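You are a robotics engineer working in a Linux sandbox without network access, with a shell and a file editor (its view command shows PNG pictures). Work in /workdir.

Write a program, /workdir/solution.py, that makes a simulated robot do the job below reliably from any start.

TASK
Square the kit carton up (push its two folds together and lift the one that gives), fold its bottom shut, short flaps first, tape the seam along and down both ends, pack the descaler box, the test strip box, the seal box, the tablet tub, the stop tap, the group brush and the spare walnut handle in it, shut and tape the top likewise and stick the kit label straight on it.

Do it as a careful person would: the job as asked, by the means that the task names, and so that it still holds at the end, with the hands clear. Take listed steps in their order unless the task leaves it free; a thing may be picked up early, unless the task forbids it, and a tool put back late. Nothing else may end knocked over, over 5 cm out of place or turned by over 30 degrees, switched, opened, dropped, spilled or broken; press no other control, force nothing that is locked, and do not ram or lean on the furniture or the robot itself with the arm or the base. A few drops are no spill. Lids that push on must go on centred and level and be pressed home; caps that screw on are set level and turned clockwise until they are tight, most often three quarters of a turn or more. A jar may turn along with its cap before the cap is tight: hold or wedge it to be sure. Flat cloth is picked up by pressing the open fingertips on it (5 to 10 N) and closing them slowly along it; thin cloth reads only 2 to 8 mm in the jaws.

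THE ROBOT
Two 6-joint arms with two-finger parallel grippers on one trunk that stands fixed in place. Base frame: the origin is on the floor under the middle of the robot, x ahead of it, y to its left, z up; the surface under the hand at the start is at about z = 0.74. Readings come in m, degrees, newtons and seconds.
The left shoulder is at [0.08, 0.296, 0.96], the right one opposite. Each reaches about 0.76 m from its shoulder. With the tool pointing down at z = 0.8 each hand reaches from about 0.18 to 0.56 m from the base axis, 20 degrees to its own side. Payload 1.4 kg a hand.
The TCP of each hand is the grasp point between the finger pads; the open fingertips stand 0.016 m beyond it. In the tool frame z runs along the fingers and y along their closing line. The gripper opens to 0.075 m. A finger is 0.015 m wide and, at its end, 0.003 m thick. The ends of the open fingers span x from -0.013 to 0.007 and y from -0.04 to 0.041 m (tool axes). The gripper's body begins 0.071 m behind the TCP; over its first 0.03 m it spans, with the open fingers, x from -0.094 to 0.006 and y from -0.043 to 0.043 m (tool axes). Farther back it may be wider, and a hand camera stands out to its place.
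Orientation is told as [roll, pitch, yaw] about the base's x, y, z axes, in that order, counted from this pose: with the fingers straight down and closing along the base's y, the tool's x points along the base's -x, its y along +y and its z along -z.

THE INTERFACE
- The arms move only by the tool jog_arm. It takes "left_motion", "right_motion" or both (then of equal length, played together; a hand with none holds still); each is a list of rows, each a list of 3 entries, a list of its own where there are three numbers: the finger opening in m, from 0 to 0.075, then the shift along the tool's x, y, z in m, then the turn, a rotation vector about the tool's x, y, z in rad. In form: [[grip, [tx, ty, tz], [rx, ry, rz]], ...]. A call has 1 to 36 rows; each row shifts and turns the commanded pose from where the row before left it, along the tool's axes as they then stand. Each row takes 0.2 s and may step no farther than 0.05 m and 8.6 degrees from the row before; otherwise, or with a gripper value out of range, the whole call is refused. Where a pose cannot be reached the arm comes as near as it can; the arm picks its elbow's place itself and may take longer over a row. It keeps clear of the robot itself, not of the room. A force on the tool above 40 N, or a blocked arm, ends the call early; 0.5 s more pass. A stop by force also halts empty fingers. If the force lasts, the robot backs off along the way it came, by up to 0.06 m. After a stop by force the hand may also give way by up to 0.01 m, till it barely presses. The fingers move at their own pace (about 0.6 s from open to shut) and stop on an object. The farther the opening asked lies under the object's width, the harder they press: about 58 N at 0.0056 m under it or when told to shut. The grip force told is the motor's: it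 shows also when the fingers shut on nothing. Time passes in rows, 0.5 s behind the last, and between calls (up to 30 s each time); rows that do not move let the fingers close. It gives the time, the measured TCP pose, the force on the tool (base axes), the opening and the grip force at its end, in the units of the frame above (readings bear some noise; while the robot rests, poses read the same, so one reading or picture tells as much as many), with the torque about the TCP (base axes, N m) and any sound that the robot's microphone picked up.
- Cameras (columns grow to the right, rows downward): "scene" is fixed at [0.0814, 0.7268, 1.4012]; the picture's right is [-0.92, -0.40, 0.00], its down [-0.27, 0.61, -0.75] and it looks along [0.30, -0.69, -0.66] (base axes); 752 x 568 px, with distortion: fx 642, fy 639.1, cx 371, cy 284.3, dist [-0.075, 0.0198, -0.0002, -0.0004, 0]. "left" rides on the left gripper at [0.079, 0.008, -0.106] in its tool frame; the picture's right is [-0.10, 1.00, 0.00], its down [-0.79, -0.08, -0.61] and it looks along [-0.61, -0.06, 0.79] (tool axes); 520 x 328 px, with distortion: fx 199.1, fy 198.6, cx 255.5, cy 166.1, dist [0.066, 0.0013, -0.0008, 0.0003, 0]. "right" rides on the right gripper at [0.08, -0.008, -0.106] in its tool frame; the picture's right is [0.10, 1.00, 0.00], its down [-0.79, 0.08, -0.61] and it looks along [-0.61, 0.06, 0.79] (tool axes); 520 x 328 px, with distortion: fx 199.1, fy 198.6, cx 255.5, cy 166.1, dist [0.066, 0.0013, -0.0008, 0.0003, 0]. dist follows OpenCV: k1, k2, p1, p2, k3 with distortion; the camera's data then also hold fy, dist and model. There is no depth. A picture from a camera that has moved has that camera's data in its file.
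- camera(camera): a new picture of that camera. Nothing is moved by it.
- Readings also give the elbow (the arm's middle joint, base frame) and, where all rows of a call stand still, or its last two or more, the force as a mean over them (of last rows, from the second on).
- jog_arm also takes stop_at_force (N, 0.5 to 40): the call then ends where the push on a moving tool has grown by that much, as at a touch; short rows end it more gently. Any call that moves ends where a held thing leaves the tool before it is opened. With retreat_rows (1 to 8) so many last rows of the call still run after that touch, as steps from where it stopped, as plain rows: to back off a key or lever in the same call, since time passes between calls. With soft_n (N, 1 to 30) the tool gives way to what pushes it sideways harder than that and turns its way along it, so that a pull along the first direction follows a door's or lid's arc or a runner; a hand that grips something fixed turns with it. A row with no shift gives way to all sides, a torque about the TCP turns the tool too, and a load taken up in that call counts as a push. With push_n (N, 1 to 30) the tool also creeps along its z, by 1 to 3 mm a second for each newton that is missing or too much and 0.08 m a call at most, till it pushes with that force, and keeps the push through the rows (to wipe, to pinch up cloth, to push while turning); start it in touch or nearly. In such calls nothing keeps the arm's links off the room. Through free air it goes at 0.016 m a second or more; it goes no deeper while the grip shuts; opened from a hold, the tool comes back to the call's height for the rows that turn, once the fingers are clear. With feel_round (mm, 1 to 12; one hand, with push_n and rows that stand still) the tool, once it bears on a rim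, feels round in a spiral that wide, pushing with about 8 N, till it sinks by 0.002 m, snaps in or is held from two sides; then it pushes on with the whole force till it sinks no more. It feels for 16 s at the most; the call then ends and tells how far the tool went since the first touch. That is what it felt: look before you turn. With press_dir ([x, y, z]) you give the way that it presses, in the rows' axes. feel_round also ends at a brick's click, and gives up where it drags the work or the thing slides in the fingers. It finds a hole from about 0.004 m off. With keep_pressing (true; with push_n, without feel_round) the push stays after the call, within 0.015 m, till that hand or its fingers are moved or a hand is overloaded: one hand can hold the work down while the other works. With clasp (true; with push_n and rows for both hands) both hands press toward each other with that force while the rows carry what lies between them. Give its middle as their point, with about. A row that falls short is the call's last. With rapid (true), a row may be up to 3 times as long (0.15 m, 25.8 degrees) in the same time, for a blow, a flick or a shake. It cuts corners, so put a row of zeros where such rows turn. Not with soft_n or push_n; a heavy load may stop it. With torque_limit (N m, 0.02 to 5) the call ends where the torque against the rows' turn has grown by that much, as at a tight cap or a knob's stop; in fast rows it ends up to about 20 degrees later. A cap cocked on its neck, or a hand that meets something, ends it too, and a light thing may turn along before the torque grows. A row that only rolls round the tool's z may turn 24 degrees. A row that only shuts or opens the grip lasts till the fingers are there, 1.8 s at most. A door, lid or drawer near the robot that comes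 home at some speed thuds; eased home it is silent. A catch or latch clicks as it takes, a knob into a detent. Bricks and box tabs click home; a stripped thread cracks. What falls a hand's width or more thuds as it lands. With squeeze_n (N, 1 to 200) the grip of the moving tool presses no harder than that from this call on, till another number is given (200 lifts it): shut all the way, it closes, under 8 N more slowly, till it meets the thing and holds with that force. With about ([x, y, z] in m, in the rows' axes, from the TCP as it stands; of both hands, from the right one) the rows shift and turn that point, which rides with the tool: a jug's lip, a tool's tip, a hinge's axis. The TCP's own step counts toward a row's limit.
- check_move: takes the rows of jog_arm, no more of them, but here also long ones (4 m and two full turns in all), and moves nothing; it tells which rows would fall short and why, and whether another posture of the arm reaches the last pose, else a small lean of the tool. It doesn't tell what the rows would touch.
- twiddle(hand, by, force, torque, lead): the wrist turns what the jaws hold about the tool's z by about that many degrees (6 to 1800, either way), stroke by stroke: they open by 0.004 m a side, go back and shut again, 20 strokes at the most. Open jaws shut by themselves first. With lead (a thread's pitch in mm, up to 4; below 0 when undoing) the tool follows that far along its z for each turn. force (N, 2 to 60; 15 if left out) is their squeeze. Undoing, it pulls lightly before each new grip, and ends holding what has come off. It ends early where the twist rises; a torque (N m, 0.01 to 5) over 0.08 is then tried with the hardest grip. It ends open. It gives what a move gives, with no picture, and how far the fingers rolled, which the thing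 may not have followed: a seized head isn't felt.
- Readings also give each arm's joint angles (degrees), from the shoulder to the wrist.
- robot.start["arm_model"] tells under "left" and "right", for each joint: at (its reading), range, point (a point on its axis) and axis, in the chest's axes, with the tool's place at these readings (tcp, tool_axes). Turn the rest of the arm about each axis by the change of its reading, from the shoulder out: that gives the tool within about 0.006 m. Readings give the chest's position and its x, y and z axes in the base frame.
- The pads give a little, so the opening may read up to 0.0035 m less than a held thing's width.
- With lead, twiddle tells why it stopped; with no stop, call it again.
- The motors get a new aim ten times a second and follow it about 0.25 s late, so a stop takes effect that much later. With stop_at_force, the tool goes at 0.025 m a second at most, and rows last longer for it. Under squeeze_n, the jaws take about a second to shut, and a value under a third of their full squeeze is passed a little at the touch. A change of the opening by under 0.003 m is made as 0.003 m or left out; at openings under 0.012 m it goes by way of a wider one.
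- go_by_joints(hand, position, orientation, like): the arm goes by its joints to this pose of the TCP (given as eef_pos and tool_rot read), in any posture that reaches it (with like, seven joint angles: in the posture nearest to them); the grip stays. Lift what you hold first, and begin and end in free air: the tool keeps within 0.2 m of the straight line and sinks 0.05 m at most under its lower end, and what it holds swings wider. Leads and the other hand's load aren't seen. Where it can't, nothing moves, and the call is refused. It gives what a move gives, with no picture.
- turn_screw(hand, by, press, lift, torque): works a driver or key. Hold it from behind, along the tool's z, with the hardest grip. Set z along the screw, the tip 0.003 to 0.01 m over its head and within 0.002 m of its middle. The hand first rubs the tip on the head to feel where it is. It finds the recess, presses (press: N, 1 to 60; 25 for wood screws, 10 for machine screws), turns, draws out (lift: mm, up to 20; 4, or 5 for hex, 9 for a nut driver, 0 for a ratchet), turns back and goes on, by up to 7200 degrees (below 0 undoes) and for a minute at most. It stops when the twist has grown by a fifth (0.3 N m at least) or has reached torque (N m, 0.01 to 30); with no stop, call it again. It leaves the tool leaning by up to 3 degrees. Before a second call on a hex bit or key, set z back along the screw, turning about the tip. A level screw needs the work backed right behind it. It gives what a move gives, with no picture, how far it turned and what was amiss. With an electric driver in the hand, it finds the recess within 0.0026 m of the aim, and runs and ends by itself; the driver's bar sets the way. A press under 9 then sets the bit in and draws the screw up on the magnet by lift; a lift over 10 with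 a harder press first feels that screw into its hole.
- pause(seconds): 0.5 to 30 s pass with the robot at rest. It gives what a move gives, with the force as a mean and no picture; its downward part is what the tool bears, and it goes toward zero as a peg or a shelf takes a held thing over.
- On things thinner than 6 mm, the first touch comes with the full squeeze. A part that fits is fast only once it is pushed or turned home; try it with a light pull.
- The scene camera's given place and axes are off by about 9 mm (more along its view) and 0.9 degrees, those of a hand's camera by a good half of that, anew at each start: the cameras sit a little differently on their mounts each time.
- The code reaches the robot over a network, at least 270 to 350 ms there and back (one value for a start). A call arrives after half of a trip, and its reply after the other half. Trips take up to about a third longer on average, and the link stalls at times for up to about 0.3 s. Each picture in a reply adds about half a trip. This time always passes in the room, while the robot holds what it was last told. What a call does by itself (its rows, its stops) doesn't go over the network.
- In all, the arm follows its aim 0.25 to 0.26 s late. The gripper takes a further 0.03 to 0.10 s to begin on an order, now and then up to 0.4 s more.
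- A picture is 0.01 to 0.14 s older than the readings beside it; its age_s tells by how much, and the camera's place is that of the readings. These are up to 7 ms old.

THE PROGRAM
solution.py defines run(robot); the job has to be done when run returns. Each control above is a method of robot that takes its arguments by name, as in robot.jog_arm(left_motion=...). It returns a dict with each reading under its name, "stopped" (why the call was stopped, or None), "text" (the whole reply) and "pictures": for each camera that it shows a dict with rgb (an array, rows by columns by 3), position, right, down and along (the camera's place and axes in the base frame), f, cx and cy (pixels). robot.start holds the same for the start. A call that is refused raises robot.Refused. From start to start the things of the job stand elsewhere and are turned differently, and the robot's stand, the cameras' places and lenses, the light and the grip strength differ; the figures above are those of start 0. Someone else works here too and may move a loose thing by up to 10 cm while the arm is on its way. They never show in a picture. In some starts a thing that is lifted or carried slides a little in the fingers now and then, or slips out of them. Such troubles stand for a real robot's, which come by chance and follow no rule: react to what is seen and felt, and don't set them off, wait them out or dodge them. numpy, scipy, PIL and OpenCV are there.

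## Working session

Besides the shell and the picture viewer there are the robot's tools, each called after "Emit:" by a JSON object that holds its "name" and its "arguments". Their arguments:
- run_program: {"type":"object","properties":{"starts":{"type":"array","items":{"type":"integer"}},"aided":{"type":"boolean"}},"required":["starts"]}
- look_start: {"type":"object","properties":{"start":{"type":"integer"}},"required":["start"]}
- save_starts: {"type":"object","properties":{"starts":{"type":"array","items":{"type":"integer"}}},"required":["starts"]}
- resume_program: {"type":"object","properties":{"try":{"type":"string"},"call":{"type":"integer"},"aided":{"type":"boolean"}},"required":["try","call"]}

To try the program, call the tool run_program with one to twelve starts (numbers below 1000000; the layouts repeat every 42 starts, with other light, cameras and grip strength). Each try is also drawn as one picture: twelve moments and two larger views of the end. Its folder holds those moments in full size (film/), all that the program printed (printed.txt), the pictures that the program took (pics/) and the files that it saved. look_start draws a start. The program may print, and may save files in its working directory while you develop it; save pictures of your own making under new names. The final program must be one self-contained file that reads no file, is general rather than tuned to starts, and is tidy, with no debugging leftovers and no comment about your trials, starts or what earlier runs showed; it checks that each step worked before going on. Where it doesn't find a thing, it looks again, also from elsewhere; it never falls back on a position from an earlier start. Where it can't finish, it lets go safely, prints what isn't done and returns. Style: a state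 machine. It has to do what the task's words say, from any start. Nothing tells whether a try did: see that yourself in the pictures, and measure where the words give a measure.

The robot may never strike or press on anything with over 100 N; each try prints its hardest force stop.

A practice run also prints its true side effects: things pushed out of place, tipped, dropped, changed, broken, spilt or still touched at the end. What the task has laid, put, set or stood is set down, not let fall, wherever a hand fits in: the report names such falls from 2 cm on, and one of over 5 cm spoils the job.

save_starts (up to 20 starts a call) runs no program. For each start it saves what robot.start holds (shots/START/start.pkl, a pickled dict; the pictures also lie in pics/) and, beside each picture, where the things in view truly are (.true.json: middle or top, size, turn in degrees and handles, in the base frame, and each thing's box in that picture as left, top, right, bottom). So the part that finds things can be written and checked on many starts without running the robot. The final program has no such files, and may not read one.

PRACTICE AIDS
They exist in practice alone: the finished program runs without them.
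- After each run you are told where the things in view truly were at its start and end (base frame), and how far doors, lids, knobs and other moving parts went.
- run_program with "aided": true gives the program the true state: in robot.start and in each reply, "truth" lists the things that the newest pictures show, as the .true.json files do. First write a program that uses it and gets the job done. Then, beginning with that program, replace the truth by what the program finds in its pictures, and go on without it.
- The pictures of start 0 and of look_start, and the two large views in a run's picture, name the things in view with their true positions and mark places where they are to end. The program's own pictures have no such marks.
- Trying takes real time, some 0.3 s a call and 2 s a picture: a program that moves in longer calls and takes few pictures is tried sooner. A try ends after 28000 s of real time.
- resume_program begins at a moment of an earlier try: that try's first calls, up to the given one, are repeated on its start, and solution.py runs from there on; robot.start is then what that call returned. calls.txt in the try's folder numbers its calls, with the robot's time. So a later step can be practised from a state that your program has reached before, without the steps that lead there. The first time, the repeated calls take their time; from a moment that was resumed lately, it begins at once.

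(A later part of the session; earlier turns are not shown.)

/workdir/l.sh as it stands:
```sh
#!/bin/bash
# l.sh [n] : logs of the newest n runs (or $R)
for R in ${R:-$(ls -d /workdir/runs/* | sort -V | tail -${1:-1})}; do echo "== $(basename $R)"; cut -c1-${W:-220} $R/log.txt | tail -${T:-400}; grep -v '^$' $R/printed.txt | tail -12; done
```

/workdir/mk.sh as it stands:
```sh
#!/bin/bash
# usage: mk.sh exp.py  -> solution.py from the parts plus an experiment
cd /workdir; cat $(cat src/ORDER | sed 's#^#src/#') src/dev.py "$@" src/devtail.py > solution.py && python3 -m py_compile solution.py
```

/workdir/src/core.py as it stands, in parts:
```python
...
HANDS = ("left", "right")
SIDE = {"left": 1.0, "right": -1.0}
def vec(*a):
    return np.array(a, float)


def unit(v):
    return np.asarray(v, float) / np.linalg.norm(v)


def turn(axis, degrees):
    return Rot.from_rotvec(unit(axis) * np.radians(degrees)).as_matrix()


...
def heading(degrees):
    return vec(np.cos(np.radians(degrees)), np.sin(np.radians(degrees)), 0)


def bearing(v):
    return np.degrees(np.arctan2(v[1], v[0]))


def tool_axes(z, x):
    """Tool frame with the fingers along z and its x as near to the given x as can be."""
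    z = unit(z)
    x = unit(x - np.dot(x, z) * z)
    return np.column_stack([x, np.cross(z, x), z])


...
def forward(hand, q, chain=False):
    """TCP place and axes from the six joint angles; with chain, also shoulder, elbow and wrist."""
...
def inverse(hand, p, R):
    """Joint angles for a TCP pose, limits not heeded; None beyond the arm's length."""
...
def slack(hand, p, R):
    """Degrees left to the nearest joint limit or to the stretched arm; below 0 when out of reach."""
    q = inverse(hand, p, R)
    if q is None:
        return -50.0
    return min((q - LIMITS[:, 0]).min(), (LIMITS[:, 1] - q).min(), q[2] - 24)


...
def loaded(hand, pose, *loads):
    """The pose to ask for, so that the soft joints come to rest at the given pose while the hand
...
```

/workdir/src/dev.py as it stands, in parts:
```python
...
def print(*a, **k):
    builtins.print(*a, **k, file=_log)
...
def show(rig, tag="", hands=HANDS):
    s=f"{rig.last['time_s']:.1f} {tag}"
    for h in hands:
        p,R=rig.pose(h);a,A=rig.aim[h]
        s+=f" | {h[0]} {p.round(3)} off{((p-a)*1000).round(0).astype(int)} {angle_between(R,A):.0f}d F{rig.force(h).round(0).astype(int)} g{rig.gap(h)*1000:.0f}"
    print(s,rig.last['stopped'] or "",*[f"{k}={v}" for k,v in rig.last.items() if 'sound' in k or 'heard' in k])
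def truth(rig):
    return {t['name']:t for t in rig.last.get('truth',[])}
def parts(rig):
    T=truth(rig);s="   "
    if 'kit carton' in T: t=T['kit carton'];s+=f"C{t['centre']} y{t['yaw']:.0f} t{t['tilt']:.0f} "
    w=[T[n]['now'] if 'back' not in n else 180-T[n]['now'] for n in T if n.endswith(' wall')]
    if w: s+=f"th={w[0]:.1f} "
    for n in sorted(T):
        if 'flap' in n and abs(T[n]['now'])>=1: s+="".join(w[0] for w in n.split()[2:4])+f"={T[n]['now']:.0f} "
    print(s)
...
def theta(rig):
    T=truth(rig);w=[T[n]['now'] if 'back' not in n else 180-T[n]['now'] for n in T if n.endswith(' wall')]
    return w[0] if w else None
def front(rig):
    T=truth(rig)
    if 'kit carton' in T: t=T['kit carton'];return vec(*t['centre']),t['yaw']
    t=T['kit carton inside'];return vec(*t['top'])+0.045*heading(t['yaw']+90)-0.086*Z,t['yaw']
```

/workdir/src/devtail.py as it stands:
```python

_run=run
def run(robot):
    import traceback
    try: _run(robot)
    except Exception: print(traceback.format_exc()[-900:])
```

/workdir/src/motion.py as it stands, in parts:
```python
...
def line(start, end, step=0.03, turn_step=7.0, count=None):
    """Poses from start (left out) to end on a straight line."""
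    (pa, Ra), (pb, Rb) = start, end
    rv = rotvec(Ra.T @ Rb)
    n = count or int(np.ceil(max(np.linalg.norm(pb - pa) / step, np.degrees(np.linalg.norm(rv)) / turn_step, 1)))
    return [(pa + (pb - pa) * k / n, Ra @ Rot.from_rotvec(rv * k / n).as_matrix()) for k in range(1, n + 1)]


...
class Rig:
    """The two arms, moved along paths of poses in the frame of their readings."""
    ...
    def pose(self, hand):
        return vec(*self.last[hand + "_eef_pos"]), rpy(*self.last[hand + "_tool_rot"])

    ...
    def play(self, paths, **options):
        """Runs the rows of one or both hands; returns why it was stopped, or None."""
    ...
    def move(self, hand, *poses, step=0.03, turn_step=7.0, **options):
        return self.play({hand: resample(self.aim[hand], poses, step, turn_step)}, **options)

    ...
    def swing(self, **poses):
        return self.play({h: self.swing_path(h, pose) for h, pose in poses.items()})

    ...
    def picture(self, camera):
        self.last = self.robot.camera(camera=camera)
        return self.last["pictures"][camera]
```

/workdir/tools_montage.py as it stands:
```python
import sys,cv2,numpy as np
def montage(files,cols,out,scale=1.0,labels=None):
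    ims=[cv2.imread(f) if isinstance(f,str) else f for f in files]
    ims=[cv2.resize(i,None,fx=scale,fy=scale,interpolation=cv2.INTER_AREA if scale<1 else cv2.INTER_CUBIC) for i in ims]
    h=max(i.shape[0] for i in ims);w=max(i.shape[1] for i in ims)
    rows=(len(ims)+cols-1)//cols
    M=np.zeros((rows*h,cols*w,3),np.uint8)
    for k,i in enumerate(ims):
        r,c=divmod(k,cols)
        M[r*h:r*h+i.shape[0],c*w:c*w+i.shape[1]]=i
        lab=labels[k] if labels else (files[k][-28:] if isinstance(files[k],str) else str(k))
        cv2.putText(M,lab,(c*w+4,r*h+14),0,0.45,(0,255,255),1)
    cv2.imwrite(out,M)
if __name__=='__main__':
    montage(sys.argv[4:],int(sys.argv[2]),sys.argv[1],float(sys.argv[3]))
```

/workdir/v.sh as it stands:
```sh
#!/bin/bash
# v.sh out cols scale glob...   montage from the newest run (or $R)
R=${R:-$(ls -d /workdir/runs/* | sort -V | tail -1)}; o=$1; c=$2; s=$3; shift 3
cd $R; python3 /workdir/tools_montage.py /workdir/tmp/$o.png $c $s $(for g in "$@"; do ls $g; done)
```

View /workdir/tmp/lay.png

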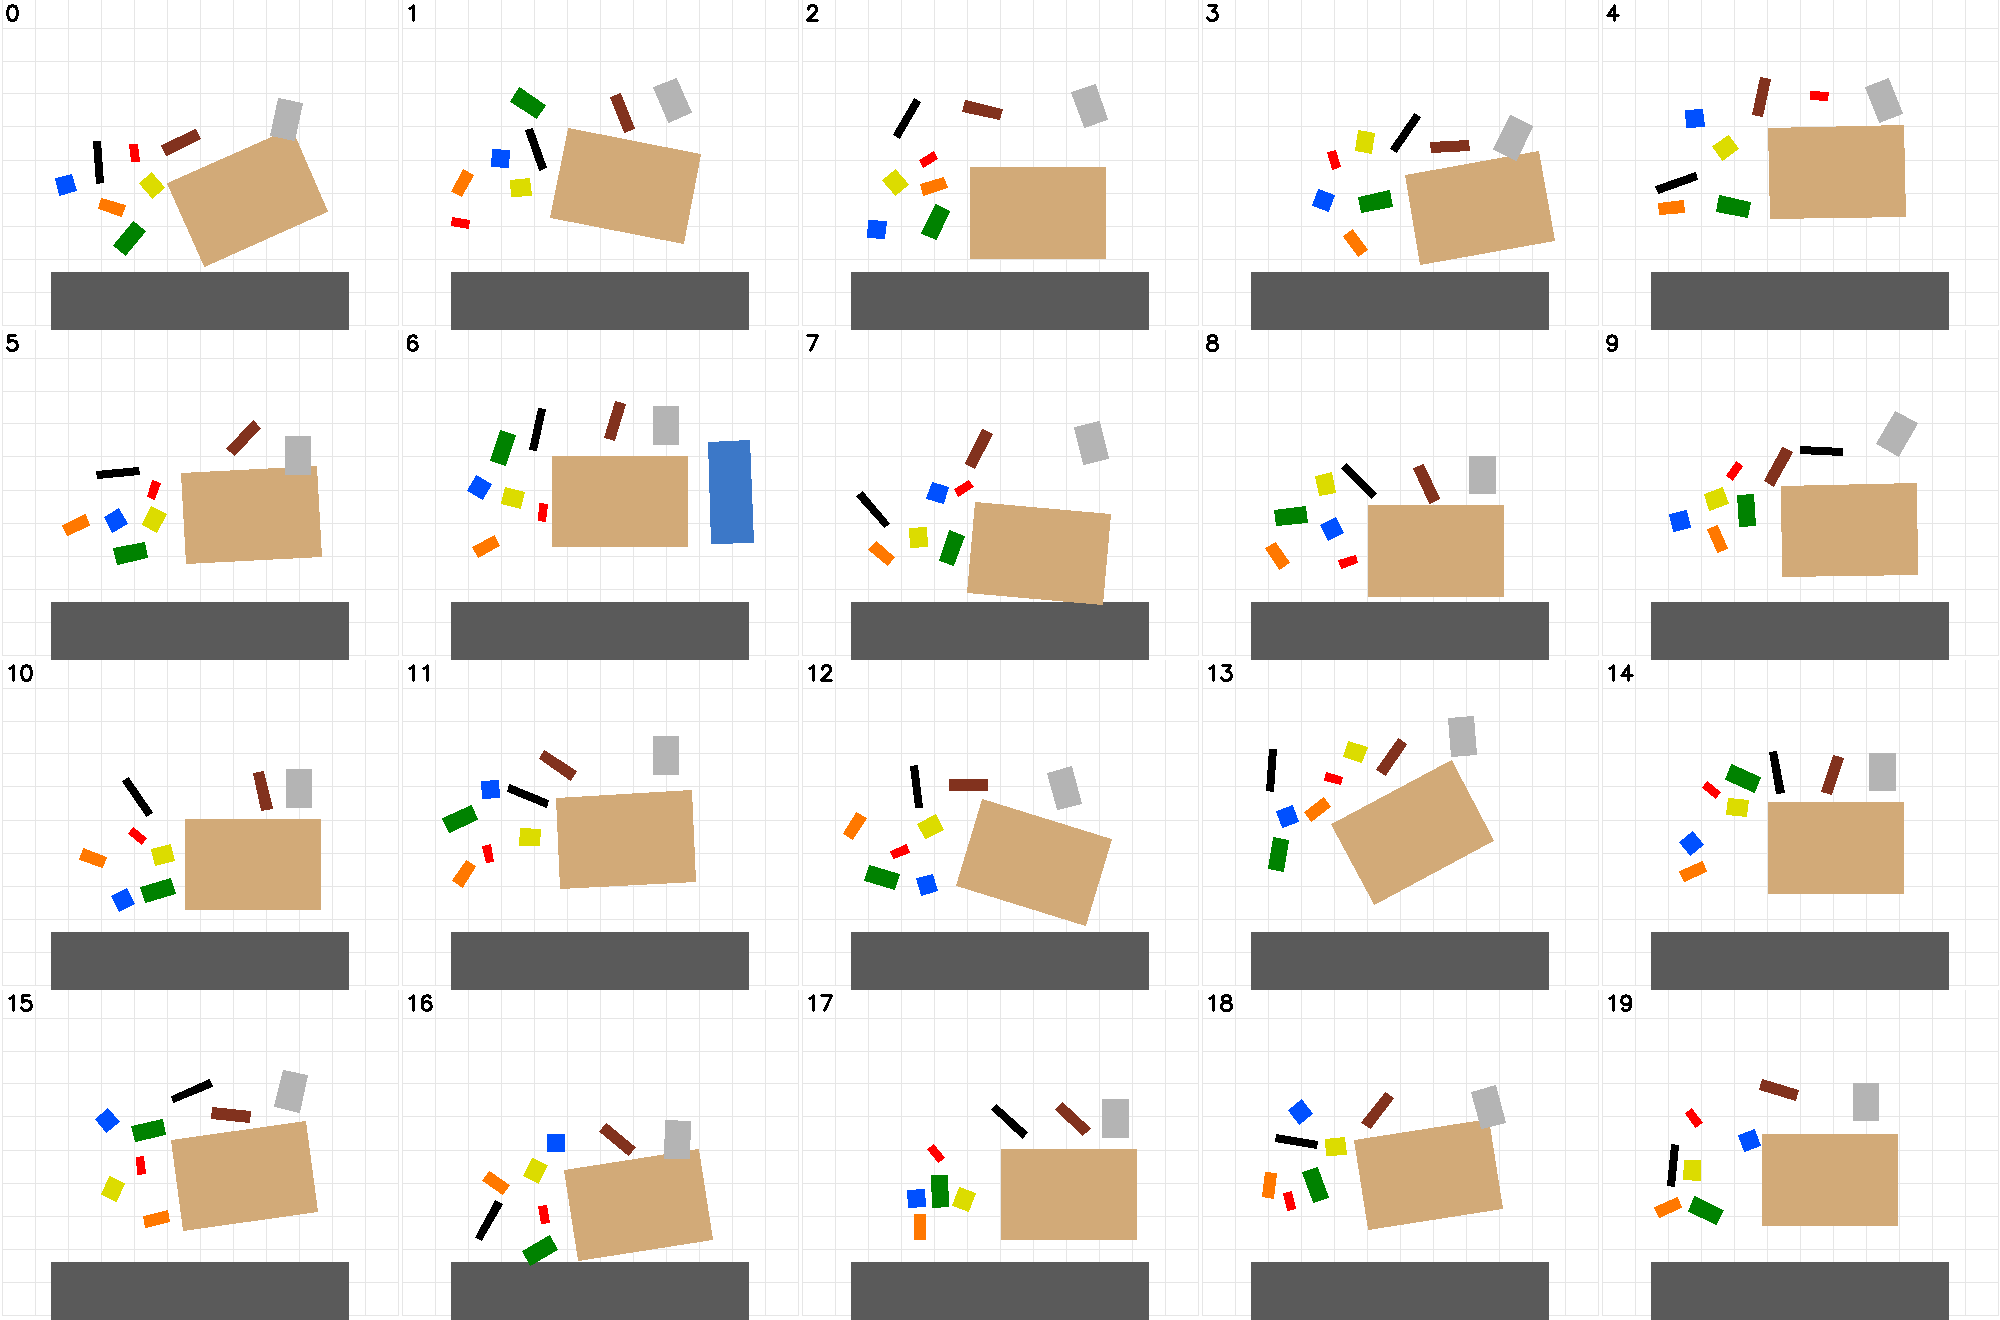

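```bash
cd /workdir && cat > exp/e14.py <<'E'
def run(robot):
    rig=Rig(robot)
    u=-Y;w=X
    def tool(tip,tilt,pitch=0):
        z=turn(u,pitch)@(-np.cos(np.radians(tilt))*Z+np.sin(np.radians(tilt))*u)
        R=tool_axes(z,-w);return tip-0.016*z,R
    def pin(tip):
        z=unit(-Z+np.tan(np.radians(28))*w+np.tan(np.radians(20))*u)
        return tip-0.016*z,tool_axes(z,-u)
    rig.grip={'left':0.0,'right':0.0}
    def go(A,B,n=5): rig.play({'left':line(rig.aim['left'],A,count=n),'right':line(rig.aim['right'],B,count=n)})
    c=vec(*truth(rig)['kit carton']['centre']);c[2]=0.74
    lf=c-0.12*u;rf=c+0.29*u
    E=lf+0.09*u-0.137*w
    R0=rf+0.02*u-0.04*w
    rig.swing(left=pin(E-0.012*w+0.06*Z),right=tool(R0+0.07*Z,-12))
    P0=E-0.012*w
    go(loaded('left',pin(P0),(P0,-2*Z)),tool(R0,-12),8);show(rig,'table');z0=rig.pose('left')[0][2]
    rig.move('left',pin(P0+0.025*Z))
    dz=z0-pin(P0)[0][2];cmd=P0+(dz+0.006)*Z
    for k in range(4):
        rig.move('left',pin(cmd+k*0.007*w),step=0.004);h=rig.pose('left')[0][2]-z0
        cmd[2]+=0.7*(0.007-h)
    P1=cmd+0.021*w;P1[2]=0.744+dz
    rig.move('left',loaded('left',pin(P1),(P1,-7*Z)),step=0.004);show(rig,f"pinned {rig.pose('left')[0][2]-z0:.4f}",['left']);parts(rig)
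    rig.picture('scene')
    c,yw=front(rig);c[2]=0.74;u2=heading(yw);w2=np.cross(Z,u2)
    hinge=c+0.12*u2+0.004*Z-0.06*w2
    e=lambda th:np.cos(np.radians(th))*u2+np.sin(np.radians(th))*Z
    def B(th,P):
        r=np.interp(th,[50,90],[0.17,0.15])
        tip=hinge+r*e(th)+np.interp(th,[50,90],[1,0])*(0.003*u-0.010*Z)+np.interp(th,[50,90],[0,0.004])*e(th-90)
        f=unit(np.interp(th,[40,80],[1,0])*unit(E-tip)+np.interp(th,[40,80],[0,1])*e(th+90))
        return loaded('right',tool(tip,np.interp(th,[30,90],[-12,-45]),np.interp(th,[20,90],[0,15])),(tip,P*f))
    p,R=B(2,0)
    rig.move('right',(p+0.02*u,R));rig.move('right',B(2,4),step=0.008)
    t=2
    for top in (30,60,90):
        rig.move('right',*[B(th,np.interp(th,[40,80],[4,1.5])) for th in np.arange(t,top+.1,2.)]);show(rig,f'top {top}');parts(rig);t=top
    rig.picture('scene')
    for top in (115,125,135,145,155):
        rig.move('right',*[B(th,2) for th in np.arange(t,top+.1,3.)]);show(rig,f'top {top}');parts(rig)
        if top==135: rig.picture('scene')
        for th in np.arange(top-8,60,-8):
            rig.move('right',B(th,0),step=0.008);print('    cmd',th,'th',theta(rig),truth(rig).get('kit carton',{}).get('tilt'));t=th
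            if theta(rig)>th+14: break
    rig.picture('scene')
E
./mk.sh exp/e14.py
```

```text
(no output)
```

Emit:
{"name": "run_program", "arguments": {"starts": [14], "aided": true}}

```text
start 14: the program ran to its end; ended at 127 s after 66 calls; force stops 0; side effects: none; picture: runs/021_start14/film.png
truly, at the start (base frame, m): kit carton middle [0.415, -0.025, 0.742], turned -90.0 degrees; descaler box middle [0.626, 0.173, 0.757], turned 66.0 degrees; kit carton inside top [0.37, -0.025, 0.828], turned -90.0 degrees; test strip box middle [0.344, 0.323, 0.751], turned -66.0 degrees; seal box middle [0.538, 0.19, 0.753], turned -97.0 degrees; tablet tub middle [0.43, 0.33, 0.759], turned 130.0 degrees; stop tap middle [0.59, 0.268, 0.758], turned 49.0 degrees; group brush middle [0.644, 0.07, 0.755], turned -170.0 degrees; spare walnut handle middle [0.637, -0.099, 0.754], turned 162.0 degrees; kit label middle [0.645, -0.25, 0.815], turned -90.0 degrees; kit carton back bottom flap middle [0.321, -0.195, 0.752], turned to 0.0 degrees (shut 90.0, open 0.0); kit carton front bottom flap middle [0.321, -0.025, 0.742], turned to 0.0 degrees (shut 90.0, open 0.0); kit carton left bottom flap middle [0.325, 0.01, 0.749], turned to 0.0 degrees (shut 90.0, open 0.0); kit carton right bottom flap middle [0.325, -0.23, 0.745], turned to -0.0 degrees (shut 90.0, open 0.0); kit carton back wall middle [0.415, -0.195, 0.752], turned to 178.0 degrees (shut 90.0, open 0.0); kit carton left wall middle [0.415, 0.01, 0.749], turned to 2.0 degrees (shut 90.0, open 0.0)
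truly, at the end (base frame, m): kit carton middle [0.435, 0.07, 0.742], turned -100.0 degrees; descaler box middle [0.627, 0.173, 0.757], turned 67.0 degrees; kit carton inside top [0.391, 0.078, 0.828], turned -100.0 degrees; test strip box middle [0.344, 0.323, 0.751], turned -66.0 degrees; seal box middle [0.547, 0.212, 0.753], turned -101.0 degrees; tablet tub middle [0.43, 0.33, 0.759], turned 130.0 degrees; stop tap middle [0.59, 0.268, 0.758], turned 49.0 degrees; group brush middle [0.644, 0.07, 0.755], turned -170.0 degrees; spare walnut handle middle [0.637, -0.099, 0.754], turned 162.0 degrees; kit label middle [0.645, -0.25, 0.815], turned -90.0 degrees; kit carton front bottom flap middle [0.343, 0.087, 0.742], turned to 0.0 degrees (shut 90.0, open 0.0); kit carton right bottom flap middle [0.324, -0.04, 0.828], turned to 1.5 degrees (shut 90.0, open 0.0); kit carton back bottom flap middle [0.34, 0.071, 0.915], turned to 0.0 degrees (shut 90.0, open 0.0); kit carton right wall middle [0.412, -0.057, 0.828], turned to 84.4 degrees (shut 90.0, open 0.0); kit carton left bottom flap middle [0.367, 0.198, 0.828], turned to 0.1 degrees (shut 90.0, open 0.0); kit carton right top flap middle [0.501, -0.073, 0.828], turned to -0.0 degrees (shut 90.0, open 0.0)
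truly, parts that move: kit carton back bottom flap turns from 90 (shut) to 0 (open) degrees: 0 at the start, 0 to 0 on the way, 0 at the end; kit carton front bottom flap turns from 90 (shut) to 0 (open) degrees: 0 at the start, 0 to 0 on the way, 0 at the end; kit carton left bottom flap turns from 90 (shut) to 0 (open) degrees: 0 at the start, 0 to 0.1 on the way, 0.1 at the end; kit carton right bottom flap turns from 90 (shut) to 0 (open) degrees: -0 at the start, -0.1 to 2.1 on the way, 1.5 at the end; kit carton back wall turns from 90 (shut) to 0 (open) degrees: 178 at the start, 58.4 to 178 on the way, 95.6 at the end; kit carton left wall turns from 90 (shut) to 0 (open) degrees: 2 at the start, 2 to 87 on the way, 83.9 at the end; kit carton right wall turns from 90 (shut) to 0 (open) degrees: 2 at the start, 2 to 135 on the way, 84.4 at the end; kit carton right top flap turns from 90 (shut) to 0 (open) degrees: -0 at the start, -0 to -0 on the way, -0 at the end
```

```bash
cd /workdir && ./l.sh
```

```text
== 021_start14
5.9 table | l [0.256 0.014 0.764] off[ 2 -1 16] 1d F[-6  4 16] g0 | r [ 0.376 -0.339  0.758] off[ 1 -1  2] 1d F[1 0 2] g0 
15.5 pinned 0.0024 | l [0.274 0.012 0.766] off[ 13 -19  19] 5d F[-1 -1  7] g0 
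   C[0.419, -0.026, 0.742] y-92 t0 th=2.0 
23.0 top 30 | l [0.275 0.014 0.766] off[ 14 -17  19] 5d F[-1  0  8] g0 | r [ 0.347 -0.297  0.83 ] off[  7 -15  -6] 4d F[ 3 -3 -3] g0 
   C[0.42, -0.023, 0.742] y-91 t0 th=27.6 
27.2 top 60 | l [0.275 0.015 0.766] off[ 14 -16  19] 5d F[-1  0  8] g0 | r [ 0.348 -0.236  0.894] off[ 2 -9 -3] 2d F[-2 -3  1] g0 
   C[0.421, -0.022, 0.742] y-91 t0 th=59.1 
31.3 top 90 | l [0.275 0.015 0.766] off[ 14 -16  19] 5d F[ 0 -2  7] g0 | r [ 0.353 -0.16   0.906] off[ 2 -5 -2] 2d F[ 0 -2  0] g0 
   C[0.423, -0.019, 0.742] y-90 t0 th=87.0 rb=1 
34.7 top 115 | l [0.275 0.015 0.766] off[ 14 -16  19] 5d F[ 0 -1  7] g0 | r [ 0.354 -0.097  0.896] off[ 1 -2  2] 1d F[-2 -4  2] g0 
   C[0.423, -0.019, 0.742] y-90 t0 th=111.1 rb=1 
    cmd 107 th 105.1 0
    cmd 99 th 96.6 0
    cmd 91 th 88.9 0
    cmd 83 th 81.2 0
    cmd 75 th 73.4 0
    cmd 67 th 65.6 0
48.6 top 125 | l [0.275 0.015 0.766] off[ 14 -16  18] 5d F[-2  0  8] g0 | r [ 0.354 -0.073  0.885] off[1 0 5] 1d F[1 0 2] g0 
   C[0.423, -0.019, 0.742] y-90 t0 th=121.6 rb=1 
    cmd 117 th 115.3 0
    cmd 109 th 107.0 0
    cmd 101 th 98.9 0
    cmd 93 th 91.1 0
    cmd 85 th 83.7 0
    cmd 77 th 75.8 0
    cmd 69 th 67.6 0
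    cmd 61 th 60.5 0
66.7 top 135 | l [0.275 0.015 0.766] off[ 14 -16  18] 5d F[-1 -1  7] g0 | r [ 0.353 -0.054  0.87 ] off[0 1 5] 1d F[-1 -2  2] g0 
   C[0.423, -0.019, 0.742] y-90 t0 th=131.5 rb=1 
    cmd 127 th 126.6 0
    cmd 119 th 118.2 0
    cmd 111 th 109.7 0
    cmd 103 th 101.5 0
    cmd 95 th 93.4 0
    cmd 87 th 86.1 0
    cmd 79 th 78.0 0
    cmd 71 th 73.7 0
    cmd 63 th 73.5 0
87.3 top 145 | l [0.274 0.016 0.764] off[ 12 -15  17] 4d F[ 0 -1  9] g0 | r [ 0.356 -0.031  0.858] off[ 2  5 16] 3d F[-4 -2  4] g0 
   C[0.427, 0.001, 0.742] y-90 t0 th=135.0 rb=2 
    cmd 137 th 130.3 0
    cmd 129 th 121.0 0
    cmd 121 th 111.5 0
    cmd 113 th 102.6 0
    cmd 105 th 94.5 0
    cmd 97 th 86.4 0
    cmd 89 th 84.1 0
    cmd 81 th 83.9 0
    cmd 73 th 83.9 0
    cmd 65 th 83.9 0
109.7 top 155 | l [0.274 0.016 0.764] off[ 12 -15  17] 4d F[-1  1  8] g0 | r [ 0.352 -0.025  0.816] off[-2 -2  0] 1d F[ 1 -1 -1] g0 
   C[0.433, 0.071, 0.742] y-101 t0 th=107.9 rb=2 
    cmd 147 th 100.1 0
    cmd 139 th 92.2 0
    cmd 131 th 84.8 0
    cmd 123 th 84.4 0
    cmd 115 th 84.4 0
    cmd 107 th 84.4 0
    cmd 99 th 84.4 0
    cmd 91 th 84.4 0
    cmd 83 th 84.4 0
    cmd 75 th 84.4 0
    cmd 67 th 84.4 0
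```

```bash
cd /workdir
cat > tmp/clasp.py <<'E'
exec(open('/workdir/src/core.py').read())
def hand(h,c,phi,gam,cam,half=0.124):
    s=SIDE[h];g=np.radians(gam)
    d=turn(Y,phi)@X
    z=np.cos(g)*d-s*np.sin(g)*Y
    R=tool_axes(z,-s*Y*cam)
    return c+s*half*Y-0.016*z,R
for cam in (1,-1):
  for gam in (35,45,55,65):
    for p0 in (-15,0,15):
      row=[]
      for cx in (0.30,0.33,0.36,0.39,0.42,0.45):
        m=99
        for t in np.linspace(0,90,10):
            a=np.radians(t)
            for (A,B) in ((0.087,0.137),(0.052,0.087)):
                hgt=A*np.cos(a)+B*np.sin(a)+0.01
                m=min(m,slack('left',*hand('left',vec(cx,0,0.74+hgt),p0+t,gam,cam)))
        row.append(int(m))
      print(cam,gam,p0,row)
p,R=hand('left',vec(0.39,0,0.827),0,55,1);q=inverse('left',p,R);print(q,forward('left',q,True)[2])
E
python3 tmp/clasp.py
```

```text
1 35 -15 [-91, -81, -72, -63, -56, -48]
1 35 0 [-84, -71, -60, -50, -41, -33]
1 35 15 [-68, -54, -40, -29, -20, -11]
1 45 -15 [-85, -74, -66, -57, -50, -42]
1 45 0 [-74, -62, -52, -43, -34, -27]
1 45 15 [-57, -44, -32, -22, -14, -6]
1 55 -15 [-76, -67, -59, -51, -43, -36]
1 55 0 [-63, -53, -43, -35, -27, -20]
1 55 15 [-44, -33, -23, -14, -7, 0]
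1 65 -15 [-68, -59, -51, -44, -36, -29]
1 65 0 [-52, -43, -34, -27, -19, -13]
1 65 15 [-32, -22, -14, -6, 0, 6]
-1 35 -15 [-89, -82, -75, -68, -60, -54]
-1 35 0 [-82, -73, -65, -57, -49, -41]
-1 35 15 [-66, -56, -46, -36, -26, -18]
-1 45 -15 [-91, -84, -76, -67, -60, -52]
-1 45 0 [-88, -77, -67, -57, -48, -40]
-1 45 15 [-77, -63, -50, -38, -28, -19]
-1 55 -15 [-91, -82, -73, -65, -57, -49]
-1 55 0 [-88, -75, -64, -54, -45, -37]
-1 55 15 [-78, -62, -48, -36, -25, -17]
-1 65 -15 [-87, -77, -68, -60, -52, -45]
-1 65 0 [-81, -69, -58, -48, -39, -31]
-1 65 15 [-69, -54, -41, -30, -20, -12]
[   0.36721205   65.77471561  144.90222926 -120.67694487   35.36721205
   90.        ] [array([0.07999959, 0.29987182, 0.96      ]), array([0.32074658, 0.29832884, 1.06832593]), array([0.2473533 , 0.29879923, 0.827     ]), array([0.32165178, 0.29832304, 0.827     ])]
```

```bash
cd /workdir && cat > tmp/clasp.py <<'E'
exec(open('/workdir/src/core.py').read())
def hand(h,c,phi,gam,cam,half=0.124):
    s=SIDE[h];g=np.radians(gam)
    d=turn(Y,phi)@X
    z=np.cos(g)*d-s*np.sin(g)*Y
    R=tool_axes(z,-s*Y*cam)
    return c+s*half*Y-0.016*z,R
XS=(0.27,0.30,0.33,0.36,0.39,0.42,0.45)
print(XS)
for cam in (1,-1):
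  for gam in (45,55,65):
    for p0 in (25,35,45,55):
      row=[]
      for t,hs in ((0,(0.087,0.137,0.087)),(90,(0.137,0.087,0.052))):
        row.append([int(min(slack('left',*hand('left',vec(cx,0,0.74+hg),p0+t,gam,cam)) for hg in hs)) for cx in XS])
      print(cam,gam,p0,*row)
E
python3 tmp/clasp.py
```

```text
(0.27, 0.3, 0.33, 0.36, 0.39, 0.42, 0.45)
1 45 25 [-56, -35, -19, -8, 0, 8, 14] [23, 23, 24, 24, 20, 15, 10]
1 45 35 [-27, -7, 4, 12, 19, 25, 25] [23, 21, 17, 13, 8, 3, -3]
1 45 45 [-3, 2, 9, 16, 23, 24, 25] [16, 12, 7, 2, -2, -9, -18]
1 45 55 [0, 7, 14, 21, 24, 24, 24] [7, 2, -2, -7, -14, -22, -35]
1 55 25 [-38, -22, -11, -1, 5, 12, 18] [27, 27, 27, 27, 24, 20, 14]
1 55 35 [-14, 0, 9, 16, 23, 27, 27] [27, 26, 22, 18, 13, 8, 2]
1 55 45 [1, 7, 14, 21, 27, 27, 27] [21, 17, 12, 7, 2, -3, -10]
1 55 55 [5, 12, 19, 26, 27, 27, 27] [12, 8, 3, -1, -7, -14, -23]
1 65 25 [-22, -11, -2, 5, 12, 18, 21] [23, 23, 23, 23, 23, 23, 18]
1 65 35 [-2, 7, 15, 21, 21, 21, 22] [24, 23, 23, 22, 18, 13, 7]
1 65 45 [6, 13, 20, 21, 22, 22, 22] [24, 21, 17, 12, 7, 2, -4]
1 65 55 [10, 17, 22, 22, 22, 22, 22] [17, 13, 8, 3, -1, -7, -14]
-1 45 25 [-84, -57, -36, -20, -9, 0, 6] [32, 28, 24, 20, 15, 9, 1]
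-1 45 35 [-41, -12, -2, 3, 9, 16, 23] [21, 17, 12, 7, 1, -6, -21]
-1 45 45 [-9, -3, 2, 8, 15, 22, 29] [10, 5, 0, -6, -14, -27, -50]
-1 45 55 [-1, 3, 9, 16, 22, 29, 37] [0, -5, -11, -19, -31, -50, -50]
-1 55 25 [-90, -61, -37, -21, -10, -1, 6] [29, 29, 28, 24, 19, 14, 7]
-1 55 35 [-63, -24, -6, 5, 11, 18, 25] [25, 21, 17, 11, 6, 0, -10]
-1 55 45 [-10, -4, 2, 9, 16, 23, 30] [15, 10, 5, 0, -7, -16, -50]
-1 55 55 [-4, 2, 9, 15, 22, 30, 37] [4, 0, -6, -13, -22, -40, -50]
-1 65 25 [-77, -51, -31, -17, -7, 1, 8] [20, 21, 21, 21, 21, 18, 12]
-1 65 35 [-52, -22, -6, 5, 13, 20, 26] [20, 20, 20, 16, 10, 4, -3]
-1 65 45 [-8, -1, 5, 12, 19, 26, 27] [19, 14, 9, 4, -2, -9, -20]
-1 65 55 [-3, 3, 10, 17, 25, 26, 26] [9, 3, -1, -7, -15, -24, -50]
```

```bash
cd /workdir && cat > exp/st1.py <<'E'
TABLE=0.74
def frame(rig):
    c,yw=front(rig);c[2]=TABLE;u=heading(yw);return c,u,np.cross(Z,u)
def tip_pose(tip,z,x):
    z=unit(z);return tip-0.016*z,tool_axes(z,x)
def both(rig,A,B,n=None,**o):
    n=n or max(len(line(rig.aim['left'],A)),len(line(rig.aim['right'],B)))
    return rig.play({'left':line(rig.aim['left'],A,count=n),'right':line(rig.aim['right'],B,count=n)},**o)
def square(rig):
    c,u,w=frame(rig)
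    pin=lambda tip:tip_pose(tip,-Z-np.tan(np.radians(24))*w+np.tan(np.radians(25))*u,u)
    def pusher(tip,tilt,pitch=0):
        return tip_pose(tip,turn(u,pitch)@(-np.cos(np.radians(tilt))*Z+np.sin(np.radians(tilt))*u),-w)
    rig.grip={'left':0.0,'right':0.0}
    E=c-0.03*u+0.137*w;R0=c+0.31*u+0.04*w;P0=E+0.012*w
    rig.swing(left=pin(P0+0.08*Z),right=pusher(R0+0.08*Z,-12))
    both(rig,loaded('left',pin(P0),(P0,-2*Z)),pusher(R0,-12),8);show(rig,'table');z0=rig.pose('left')[0][2]
    rig.move('left',pin(P0+0.025*Z))
    dz=z0-pin(P0)[0][2];cmd=P0+(dz+0.006)*Z
    for k in range(4):
        rig.move('left',pin(cmd-k*0.007*w),step=0.004);h=rig.pose('left')[0][2]-z0;show(rig,f'h {h:.4f}',['left'])
        cmd[2]+=0.7*(0.007-h)
    P1=cmd-0.021*w;P1[2]=0.744+dz
    rig.move('left',loaded('left',pin(P1),(P1,-7*Z)),step=0.004);show(rig,f"pinned {rig.pose('left')[0][2]-z0:.4f}",['left'])
    rig.picture('scene');parts(rig)
    c,u,w=frame(rig)
    hinge=c+0.12*u+0.004*Z+0.04*w
    e=lambda th:np.cos(np.radians(th))*u+np.sin(np.radians(th))*Z
    def B(th,P):
        k=np.interp(th,[50,90],[0,1]);m=np.interp(th,[40,80],[0,1])
        tip=hinge+(0.17-0.025*k)*e(th)+(1-k)*(0.003*u-0.010*Z)+0.004*k*e(th-90)
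        f=unit((1-m)*unit(E-tip)+m*e(th+90))
        return loaded('right',pusher(tip,np.interp(th,[30,90],[-12,-45]),np.interp(th,[20,90],[0,15])),(tip,P*f))
    p,R=B(2,0)
    rig.move('right',(p+0.02*u,R));rig.move('right',B(2,4),step=0.008)
    t=2
    for top in (30,90,138):
        rig.move('right',*[B(th,np.interp(th,[40,80],[4,2])) for th in np.arange(t,top+.1,3.)]);show(rig,f'top {top}');parts(rig);t=top
        rig.picture('scene')
    rig.robot.pause(seconds=5)
    rig.move('right',*[B(th,0) for th in np.arange(135,65,-5)]);parts(rig)
    p,R=rig.pose('left');rig.move('left',(p+0.005*Z+0.01*w,R),(p+0.04*w+0.06*Z+0.03*Y,R),(p+0.04*w+0.2*Z+0.1*Y-0.03*X,R));parts(rig)
    rig.picture('scene')
def clasp_pose(h,c,u,phi,gap,force=0,gam=58):
    s=SIDE[h];g=np.radians(gam);w=np.cross(Z,u)
    d=turn(-u,phi)@w
    tip=c-s*(0.122+gap)*u
    P=tip_pose(tip,np.cos(g)*d+s*np.sin(g)*u,s*u)
    return loaded(h,P,(tip,force*s*u+(0.5*Z if force else 0*Z)))
def quarter(rig,c,u,down,fore,spread,to=vec(0.36,0,0)):
    """c: middle of the walls; down, fore: how far the carton reaches below and ahead of it"""
    rig.grip={h:spread for h in HANDS}
    p0=37
    rig.swing(**{h:(clasp_pose(h,c+0.08*Z,u,p0+15,0.06)) for h in HANDS})
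    both(rig,*[clasp_pose(h,c,u,p0,0.03) for h in HANDS])
    both(rig,*[clasp_pose(h,c,u,p0,0,4) for h in HANDS],n=8);show(rig,'clasp');parts(rig);rig.picture('scene')
    path={h:[] for h in HANDS};y0=bearing(u)
    steps=[(0,0.01),(0,0.025)]+[(a,0.03) for a in np.arange(5,90.1,5)]+[(90,0.02),(90,0.01),(90,0.003),(90,-0.003)]
    for a,lift in steps:
        k=a/90;m=c+k*(to-c);m[2]=TABLE+down*np.cos(np.radians(a))+fore*np.sin(np.radians(a))+lift
        uu=heading(y0+k*(-90-y0))
        for h in HANDS: path[h].append(clasp_pose(h,m,uu,p0+a,0,4))
    rig.play({h:path[h][:11] for h in HANDS});show(rig,'half');parts(rig);rig.picture('scene')
    rig.play({h:path[h][11:] for h in HANDS});show(rig,'down');parts(rig)
    m[2]+=0.003
    both(rig,*[clasp_pose(h,m,uu,p0+90,0.04) for h in HANDS],n=6);parts(rig);rig.picture('scene')
    both(rig,*[clasp_pose(h,m+0.1*Z,uu,p0+70,0.08) for h in HANDS])
E
cat > exp/e15.py <<'E'
def run(robot):
    rig=Rig(robot)
    square(rig)
    c,u,w=frame(rig)
    quarter(rig,c+0.087*Z,u,0.087,0.137,0.075)
    rig.picture('scene')
    for t in truth(rig).values():
        if 'carton' in t['name']: print({k:v for k,v in t.items() if k not in('box','shut_open','moves','handles')})
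E
./mk.sh exp/st1.py exp/e15.py
```

```text
(no output)
```

Emit:
{"name": "run_program", "arguments": {"starts": [2], "aided": true}}

```text
start 2: the program ran to its end; ended at 0 s after 0 calls; force stops 0; side effects: none; picture: runs/022_start2/film.png
truly, at the start (base frame, m): kit carton middle [0.34, -0.031, 0.742], turned -90.0 degrees; descaler box middle [0.311, 0.195, 0.757], turned 155.0 degrees; kit carton inside top [0.295, -0.031, 0.828], turned -90.0 degrees; test strip box middle [0.421, 0.201, 0.751], turned 107.0 degrees; seal box middle [0.432, 0.316, 0.753], turned 41.0 degrees; tablet tub middle [0.289, 0.373, 0.759], turned 86.0 degrees; stop tap middle [0.501, 0.217, 0.758], turned -58.0 degrees; group brush middle [0.625, 0.282, 0.755], turned 149.0 degrees; spare walnut handle middle [0.651, 0.053, 0.754], turned 77.0 degrees; kit label middle [0.664, -0.272, 0.815], turned -71.0 degrees; kit carton back wall middle [0.341, -0.201, 0.752], turned to 178.0 degrees (shut 90.0, open 0.0); kit carton back bottom flap middle [0.247, -0.202, 0.752], turned to 0.0 degrees (shut 90.0, open 0.0); kit carton left wall middle [0.34, 0.004, 0.749], turned to 2.0 degrees (shut 90.0, open 0.0); kit carton front bottom flap middle [0.246, -0.032, 0.742], turned to 0.0 degrees (shut 90.0, open 0.0); kit carton back top flap middle [0.435, -0.2, 0.752], turned to 0.0 degrees (shut 90.0, open 0.0); kit carton left bottom flap middle [0.25, 0.003, 0.749], turned to 0.0 degrees (shut 90.0, open 0.0)
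truly, at the end (base frame, m): kit carton middle [0.34, -0.031, 0.742], turned -90.0 degrees; descaler box middle [0.311, 0.195, 0.757], turned 155.0 degrees; kit carton inside top [0.295, -0.031, 0.828], turned -90.0 degrees; test strip box middle [0.421, 0.201, 0.751], turned 107.0 degrees; seal box middle [0.432, 0.316, 0.753], turned 41.0 degrees; tablet tub middle [0.289, 0.373, 0.759], turned 86.0 degrees; stop tap middle [0.501, 0.217, 0.758], turned -58.0 degrees; group brush middle [0.625, 0.282, 0.755], turned 149.0 degrees; spare walnut handle middle [0.651, 0.053, 0.754], turned 77.0 degrees; kit label middle [0.664, -0.272, 0.815], turned -71.0 degrees; kit carton back wall middle [0.341, -0.201, 0.752], turned to 178.0 degrees (shut 90.0, open 0.0); kit carton back bottom flap middle [0.247, -0.202, 0.752], turned to 0.0 degrees (shut 90.0, open 0.0); kit carton left wall middle [0.34, 0.004, 0.749], turned to 2.0 degrees (shut 90.0, open 0.0); kit carton front bottom flap middle [0.246, -0.032, 0.742], turned to 0.0 degrees (shut 90.0, open 0.0); kit carton back top flap middle [0.435, -0.2, 0.752], turned to 0.0 degrees (shut 90.0, open 0.0); kit carton left bottom flap middle [0.25, 0.003, 0.749], turned to 0.0 degrees (shut 90.0, open 0.0)
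truly, parts that move: kit carton back wall turns from 90 (shut) to 0 (open) degrees: 178 at the start, 178 to 178 on the way, 178 at the end; kit carton back bottom flap turns from 90 (shut) to 0 (open) degrees: 0 at the start, 0 to 0 on the way, 0 at the end; kit carton left wall turns from 90 (shut) to 0 (open) degrees: 2 at the start, 2 to 2 on the way, 2 at the end; kit carton front bottom flap turns from 90 (shut) to 0 (open) degrees: 0 at the start, 0 to 0 on the way, 0 at the end; kit carton back top flap turns from 90 (shut) to 0 (open) degrees: 0 at the start, 0 to 0 on the way, 0 at the end; kit carton left bottom flap turns from 90 (shut) to 0 (open) degrees: 0 at the start, 0 to 0 on the way, 0 at the end
```

```bash
cd /workdir && ./l.sh; ./v.sh a 3 0.7 'pics/*scene.png'
```

```text
== 022_start2
Traceback (most recent call last):
  File "solution.py", line 363, in run
    try: _run(robot)
         ~~~~^^^^^^^
  File "solution.py", line 353, in run
    square(rig)
    ~~~~~~^^^^^
  File "solution.py", line 299, in square
    rig.swing(left=pin(P0+0.08*Z),right=pusher(R0+0.08*Z,-12))
    ~~~~~~~~~^^^^^^^^^^^^^^^^^^^^^^^^^^^^^^^^^^^^^^^^^^^^^^^^^
  File "solution.py", line 225, in swing
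    return self.play({h: self.swing_path(h, pose) for h, pose in poses.items()})
                         ~~~~~~~~~~~~~~~^^^^^^^^^
  File "solution.py", line 219, in swing_path
    path = [forward(hand, qa + (qb - qa) * k / n) for k in range(n + 1)]
                                ~~~^~~~
TypeError: unsupported operand type(s) for -: 'NoneType' and 'float'
```

View /workdir/tmp/a.png

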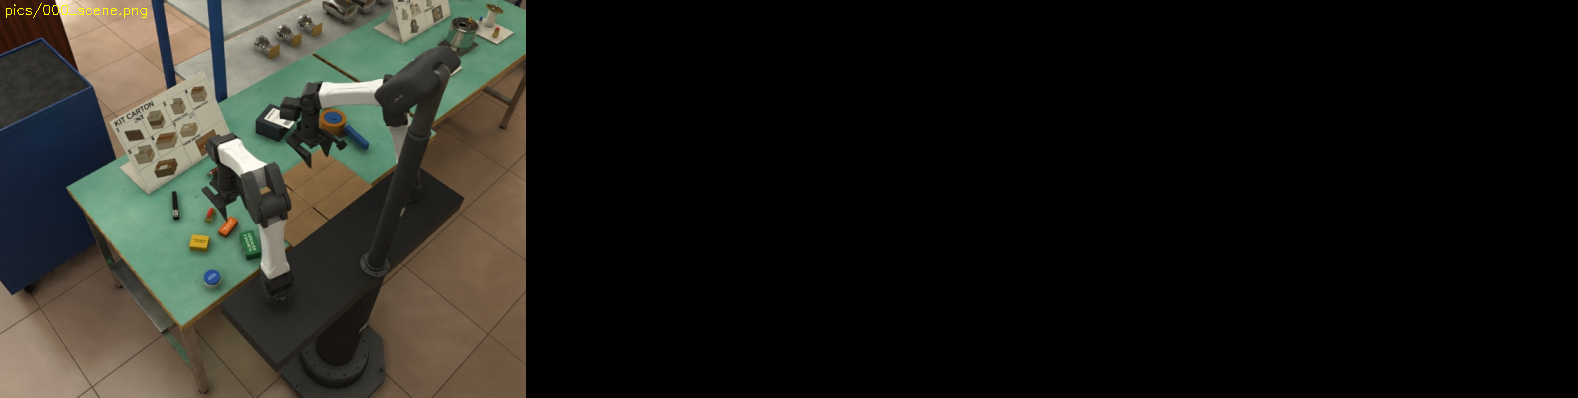

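```bash
cd /workdir && cat > tmp/pinr.py <<'E'
exec(open('/workdir/src/core.py').read())
u=-Y;w=X
def pin(tip,away,left,roll=0,sg=1):
    z=unit(-Z-np.tan(np.radians(away))*w+np.tan(np.radians(left))*u)
    return tip-0.016*z,turn(z,roll)@tool_axes(z,sg*u)
for cy in (-0.04,0.0,0.04):
  for away in (20,24):
    for left in (15,25,35,45):
      print(cy,away,left,[[int(slack('left',*pin(vec(cx+0.149,cy+0.03,0.74+h),away,left))) for h in (0,0.05)] for cx in (0.30,0.32,0.34)])
print(inverse('left',*pin(vec(0.47,0.03,0.74),24,25)),inverse('left',*pin(vec(0.47,0.03,0.74),24,45)))
E
python3 tmp/pinr.py
```

```text
-0.04 20 15 [[1, 1], [2, -2], [-50, -50]]
-0.04 20 25 [[1, 1], [2, 2], [3, 3]]
-0.04 20 35 [[1, 1], [2, 2], [3, 3]]
-0.04 20 45 [[0, 0], [1, 1], [2, 2]]
-0.04 24 15 [[2, -2], [-50, -50], [-50, -50]]
-0.04 24 25 [[2, 2], [3, 3], [-50, -50]]
-0.04 24 35 [[2, 2], [3, 3], [4, 4]]
-0.04 24 45 [[0, 0], [2, 2], [3, 3]]
0.0 20 15 [[5, 5], [6, 5], [-50, -50]]
0.0 20 25 [[6, 6], [7, 7], [8, 8]]
0.0 20 35 [[7, 7], [8, 8], [9, 9]]
0.0 20 45 [[7, 7], [8, 8], [9, 9]]
0.0 24 15 [[6, 4], [0, -11], [-50, -50]]
0.0 24 25 [[7, 7], [8, 8], [-2, -50]]
0.0 24 35 [[8, 8], [9, 9], [9, 9]]
0.0 24 45 [[7, 7], [8, 8], [9, 9]]
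0.04 20 15 [[10, 10], [11, 8], [7, 0]]
0.04 20 25 [[12, 12], [12, 12], [13, 10]]
0.04 20 35 [[13, 13], [14, 14], [14, 14]]
0.04 20 45 [[14, 14], [15, 15], [15, 15]]
0.04 24 15 [[10, 6], [5, -1], [-50, -50]]
0.04 24 25 [[12, 12], [13, 8], [6, 0]]
0.04 24 35 [[14, 14], [14, 14], [15, 10]]
0.04 24 45 [[15, 15], [15, 15], [16, 16]]
[ 18.56198424  75.82472141  45.41801659  74.06040008  60.61696649
 109.49606781] [ 14.22853663  70.82376138  66.11185104  53.58882435  43.31526098
 109.10574999]
```

```bash
cd /workdir && python3 - <<'E'
s=open('exp/st1.py').read()
s=s.replace("def square(rig):","def square(rig,side=-1):")
s=s.replace("pin=lambda tip:tip_pose(tip,-Z-np.tan(np.radians(24))*w+np.tan(np.radians(25))*u,u)","o=side*w\n    pin=lambda tip:tip_pose(tip,-Z-np.tan(np.radians(26))*o+np.tan(np.radians(20 if side<0 else 32))*u,side*u)")
s=s.replace("E=c-0.03*u+0.137*w;R0=c+0.31*u+0.04*w;P0=E+0.012*w","E=c-0.03*u+0.137*o;R0=c+0.31*u+0.04*o;P0=E+0.012*o")
s=s.replace("cmd-k*0.007*w","cmd-k*0.007*o").replace("P1=cmd-0.021*w","P1=cmd-0.021*o").replace("0.004*Z+0.04*w","0.004*Z+0.04*side*w")
s=s.replace("(p+0.005*Z+0.01*w,R),(p+0.04*w+0.06*Z+0.03*Y,R),(p+0.04*w+0.2*Z+0.1*Y-0.03*X,R)","(p+0.005*Z+0.005*o,R),(p+0.015*o+0.06*Z+0.03*Y,R),(p+0.015*o+0.10*Z+0.16*Y,R)")
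s=s.replace("swing(left=pin(P0+0.08*Z)","swing(left=pin(P0+0.06*Z)")
open('exp/st1.py','w').write(s)
E
./mk.sh exp/st1.py exp/e15.py
```

```text
(no output)
```

Emit:
{"name": "run_program", "arguments": {"starts": [14], "aided": true}}

```text
start 14: the program ran to its end; ended at 69 s after 32 calls; force stops 0; side effects: none; picture: runs/023_start14/film.png
truly, at the start (base frame, m): kit carton middle [0.415, -0.025, 0.742], turned -90.0 degrees; descaler box middle [0.626, 0.173, 0.757], turned 66.0 degrees; kit carton inside top [0.37, -0.025, 0.828], turned -90.0 degrees; test strip box middle [0.344, 0.323, 0.751], turned -66.0 degrees; seal box middle [0.538, 0.19, 0.753], turned -97.0 degrees; tablet tub middle [0.43, 0.33, 0.759], turned 130.0 degrees; stop tap middle [0.59, 0.268, 0.758], turned 49.0 degrees; group brush middle [0.644, 0.07, 0.755], turned -170.0 degrees; spare walnut handle middle [0.637, -0.099, 0.754], turned 162.0 degrees; kit label middle [0.645, -0.25, 0.815], turned -90.0 degrees; kit carton back bottom flap middle [0.321, -0.195, 0.752], turned to 0.0 degrees (shut 90.0, open 0.0); kit carton front bottom flap middle [0.321, -0.025, 0.742], turned to 0.0 degrees (shut 90.0, open 0.0); kit carton left bottom flap middle [0.325, 0.01, 0.749], turned to 0.0 degrees (shut 90.0, open 0.0); kit carton right bottom flap middle [0.325, -0.23, 0.745], turned to -0.0 degrees (shut 90.0, open 0.0); kit carton back wall middle [0.415, -0.195, 0.752], turned to 178.0 degrees (shut 90.0, open 0.0); kit carton left wall middle [0.415, 0.01, 0.749], turned to 2.0 degrees (shut 90.0, open 0.0)
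truly, at the end (base frame, m): kit carton middle [0.434, 0.085, 0.742], turned -92.0 degrees; descaler box middle [0.626, 0.173, 0.757], turned 66.0 degrees; kit carton inside top [0.389, 0.086, 0.829], turned -92.0 degrees; test strip box middle [0.338, 0.32, 0.751], turned -75.0 degrees; seal box middle [0.538, 0.229, 0.753], turned -92.0 degrees; tablet tub middle [0.382, 0.318, 0.76], turned 132.0 degrees; stop tap middle [0.591, 0.269, 0.758], turned 48.0 degrees; group brush middle [0.644, 0.07, 0.755], turned -170.0 degrees; spare walnut handle middle [0.637, -0.099, 0.754], turned 162.0 degrees; kit label middle [0.645, -0.25, 0.815], turned -90.0 degrees; kit carton left bottom flap middle [0.345, 0.123, 0.748], turned to 0.3 degrees (shut 90.0, open 0.0); kit carton right bottom flap middle [0.338, -0.117, 0.745], turned to 0.0 degrees (shut 90.0, open 0.0); kit carton left wall middle [0.435, 0.12, 0.749], turned to 2.0 degrees (shut 90.0, open 0.0); kit carton back wall middle [0.429, -0.085, 0.752], turned to 178.0 degrees (shut 90.0, open 0.0); kit carton back bottom flap middle [0.335, -0.082, 0.752], turned to 0.1 degrees (shut 90.0, open 0.0); kit carton front bottom flap middle [0.34, 0.088, 0.742], turned to 0.0 degrees (shut 90.0, open 0.0)
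truly, parts that move: kit carton back bottom flap turns from 90 (shut) to 0 (open) degrees: 0 at the start, 0 to 0.1 on the way, 0.1 at the end; kit carton front bottom flap turns from 90 (shut) to 0 (open) degrees: 0 at the start, 0 to 0.1 on the way, 0 at the end; kit carton left bottom flap turns from 90 (shut) to 0 (open) degrees: 0 at the start, 0 to 0.5 on the way, 0.3 at the end; kit carton right bottom flap turns from 90 (shut) to 0 (open) degrees: -0 at the start, -0.1 to -0 on the way, 0 at the end; kit carton back wall turns from 90 (shut) to 0 (open) degrees: 178 at the start, 153.7 to 178 on the way, 178 at the end; kit carton left wall turns from 90 (shut) to 0 (open) degrees: 2 at the start, 2 to 26.3 on the way, 2 at the end; kit carton right wall turns from 90 (shut) to 0 (open) degrees: 2 at the start, 2 to 10.3 on the way, 2 at the end; kit carton back top flap turns from 90 (shut) to 0 (open) degrees: 0 at the start, 0 to 0.1 on the way, 0.1 at the end
```

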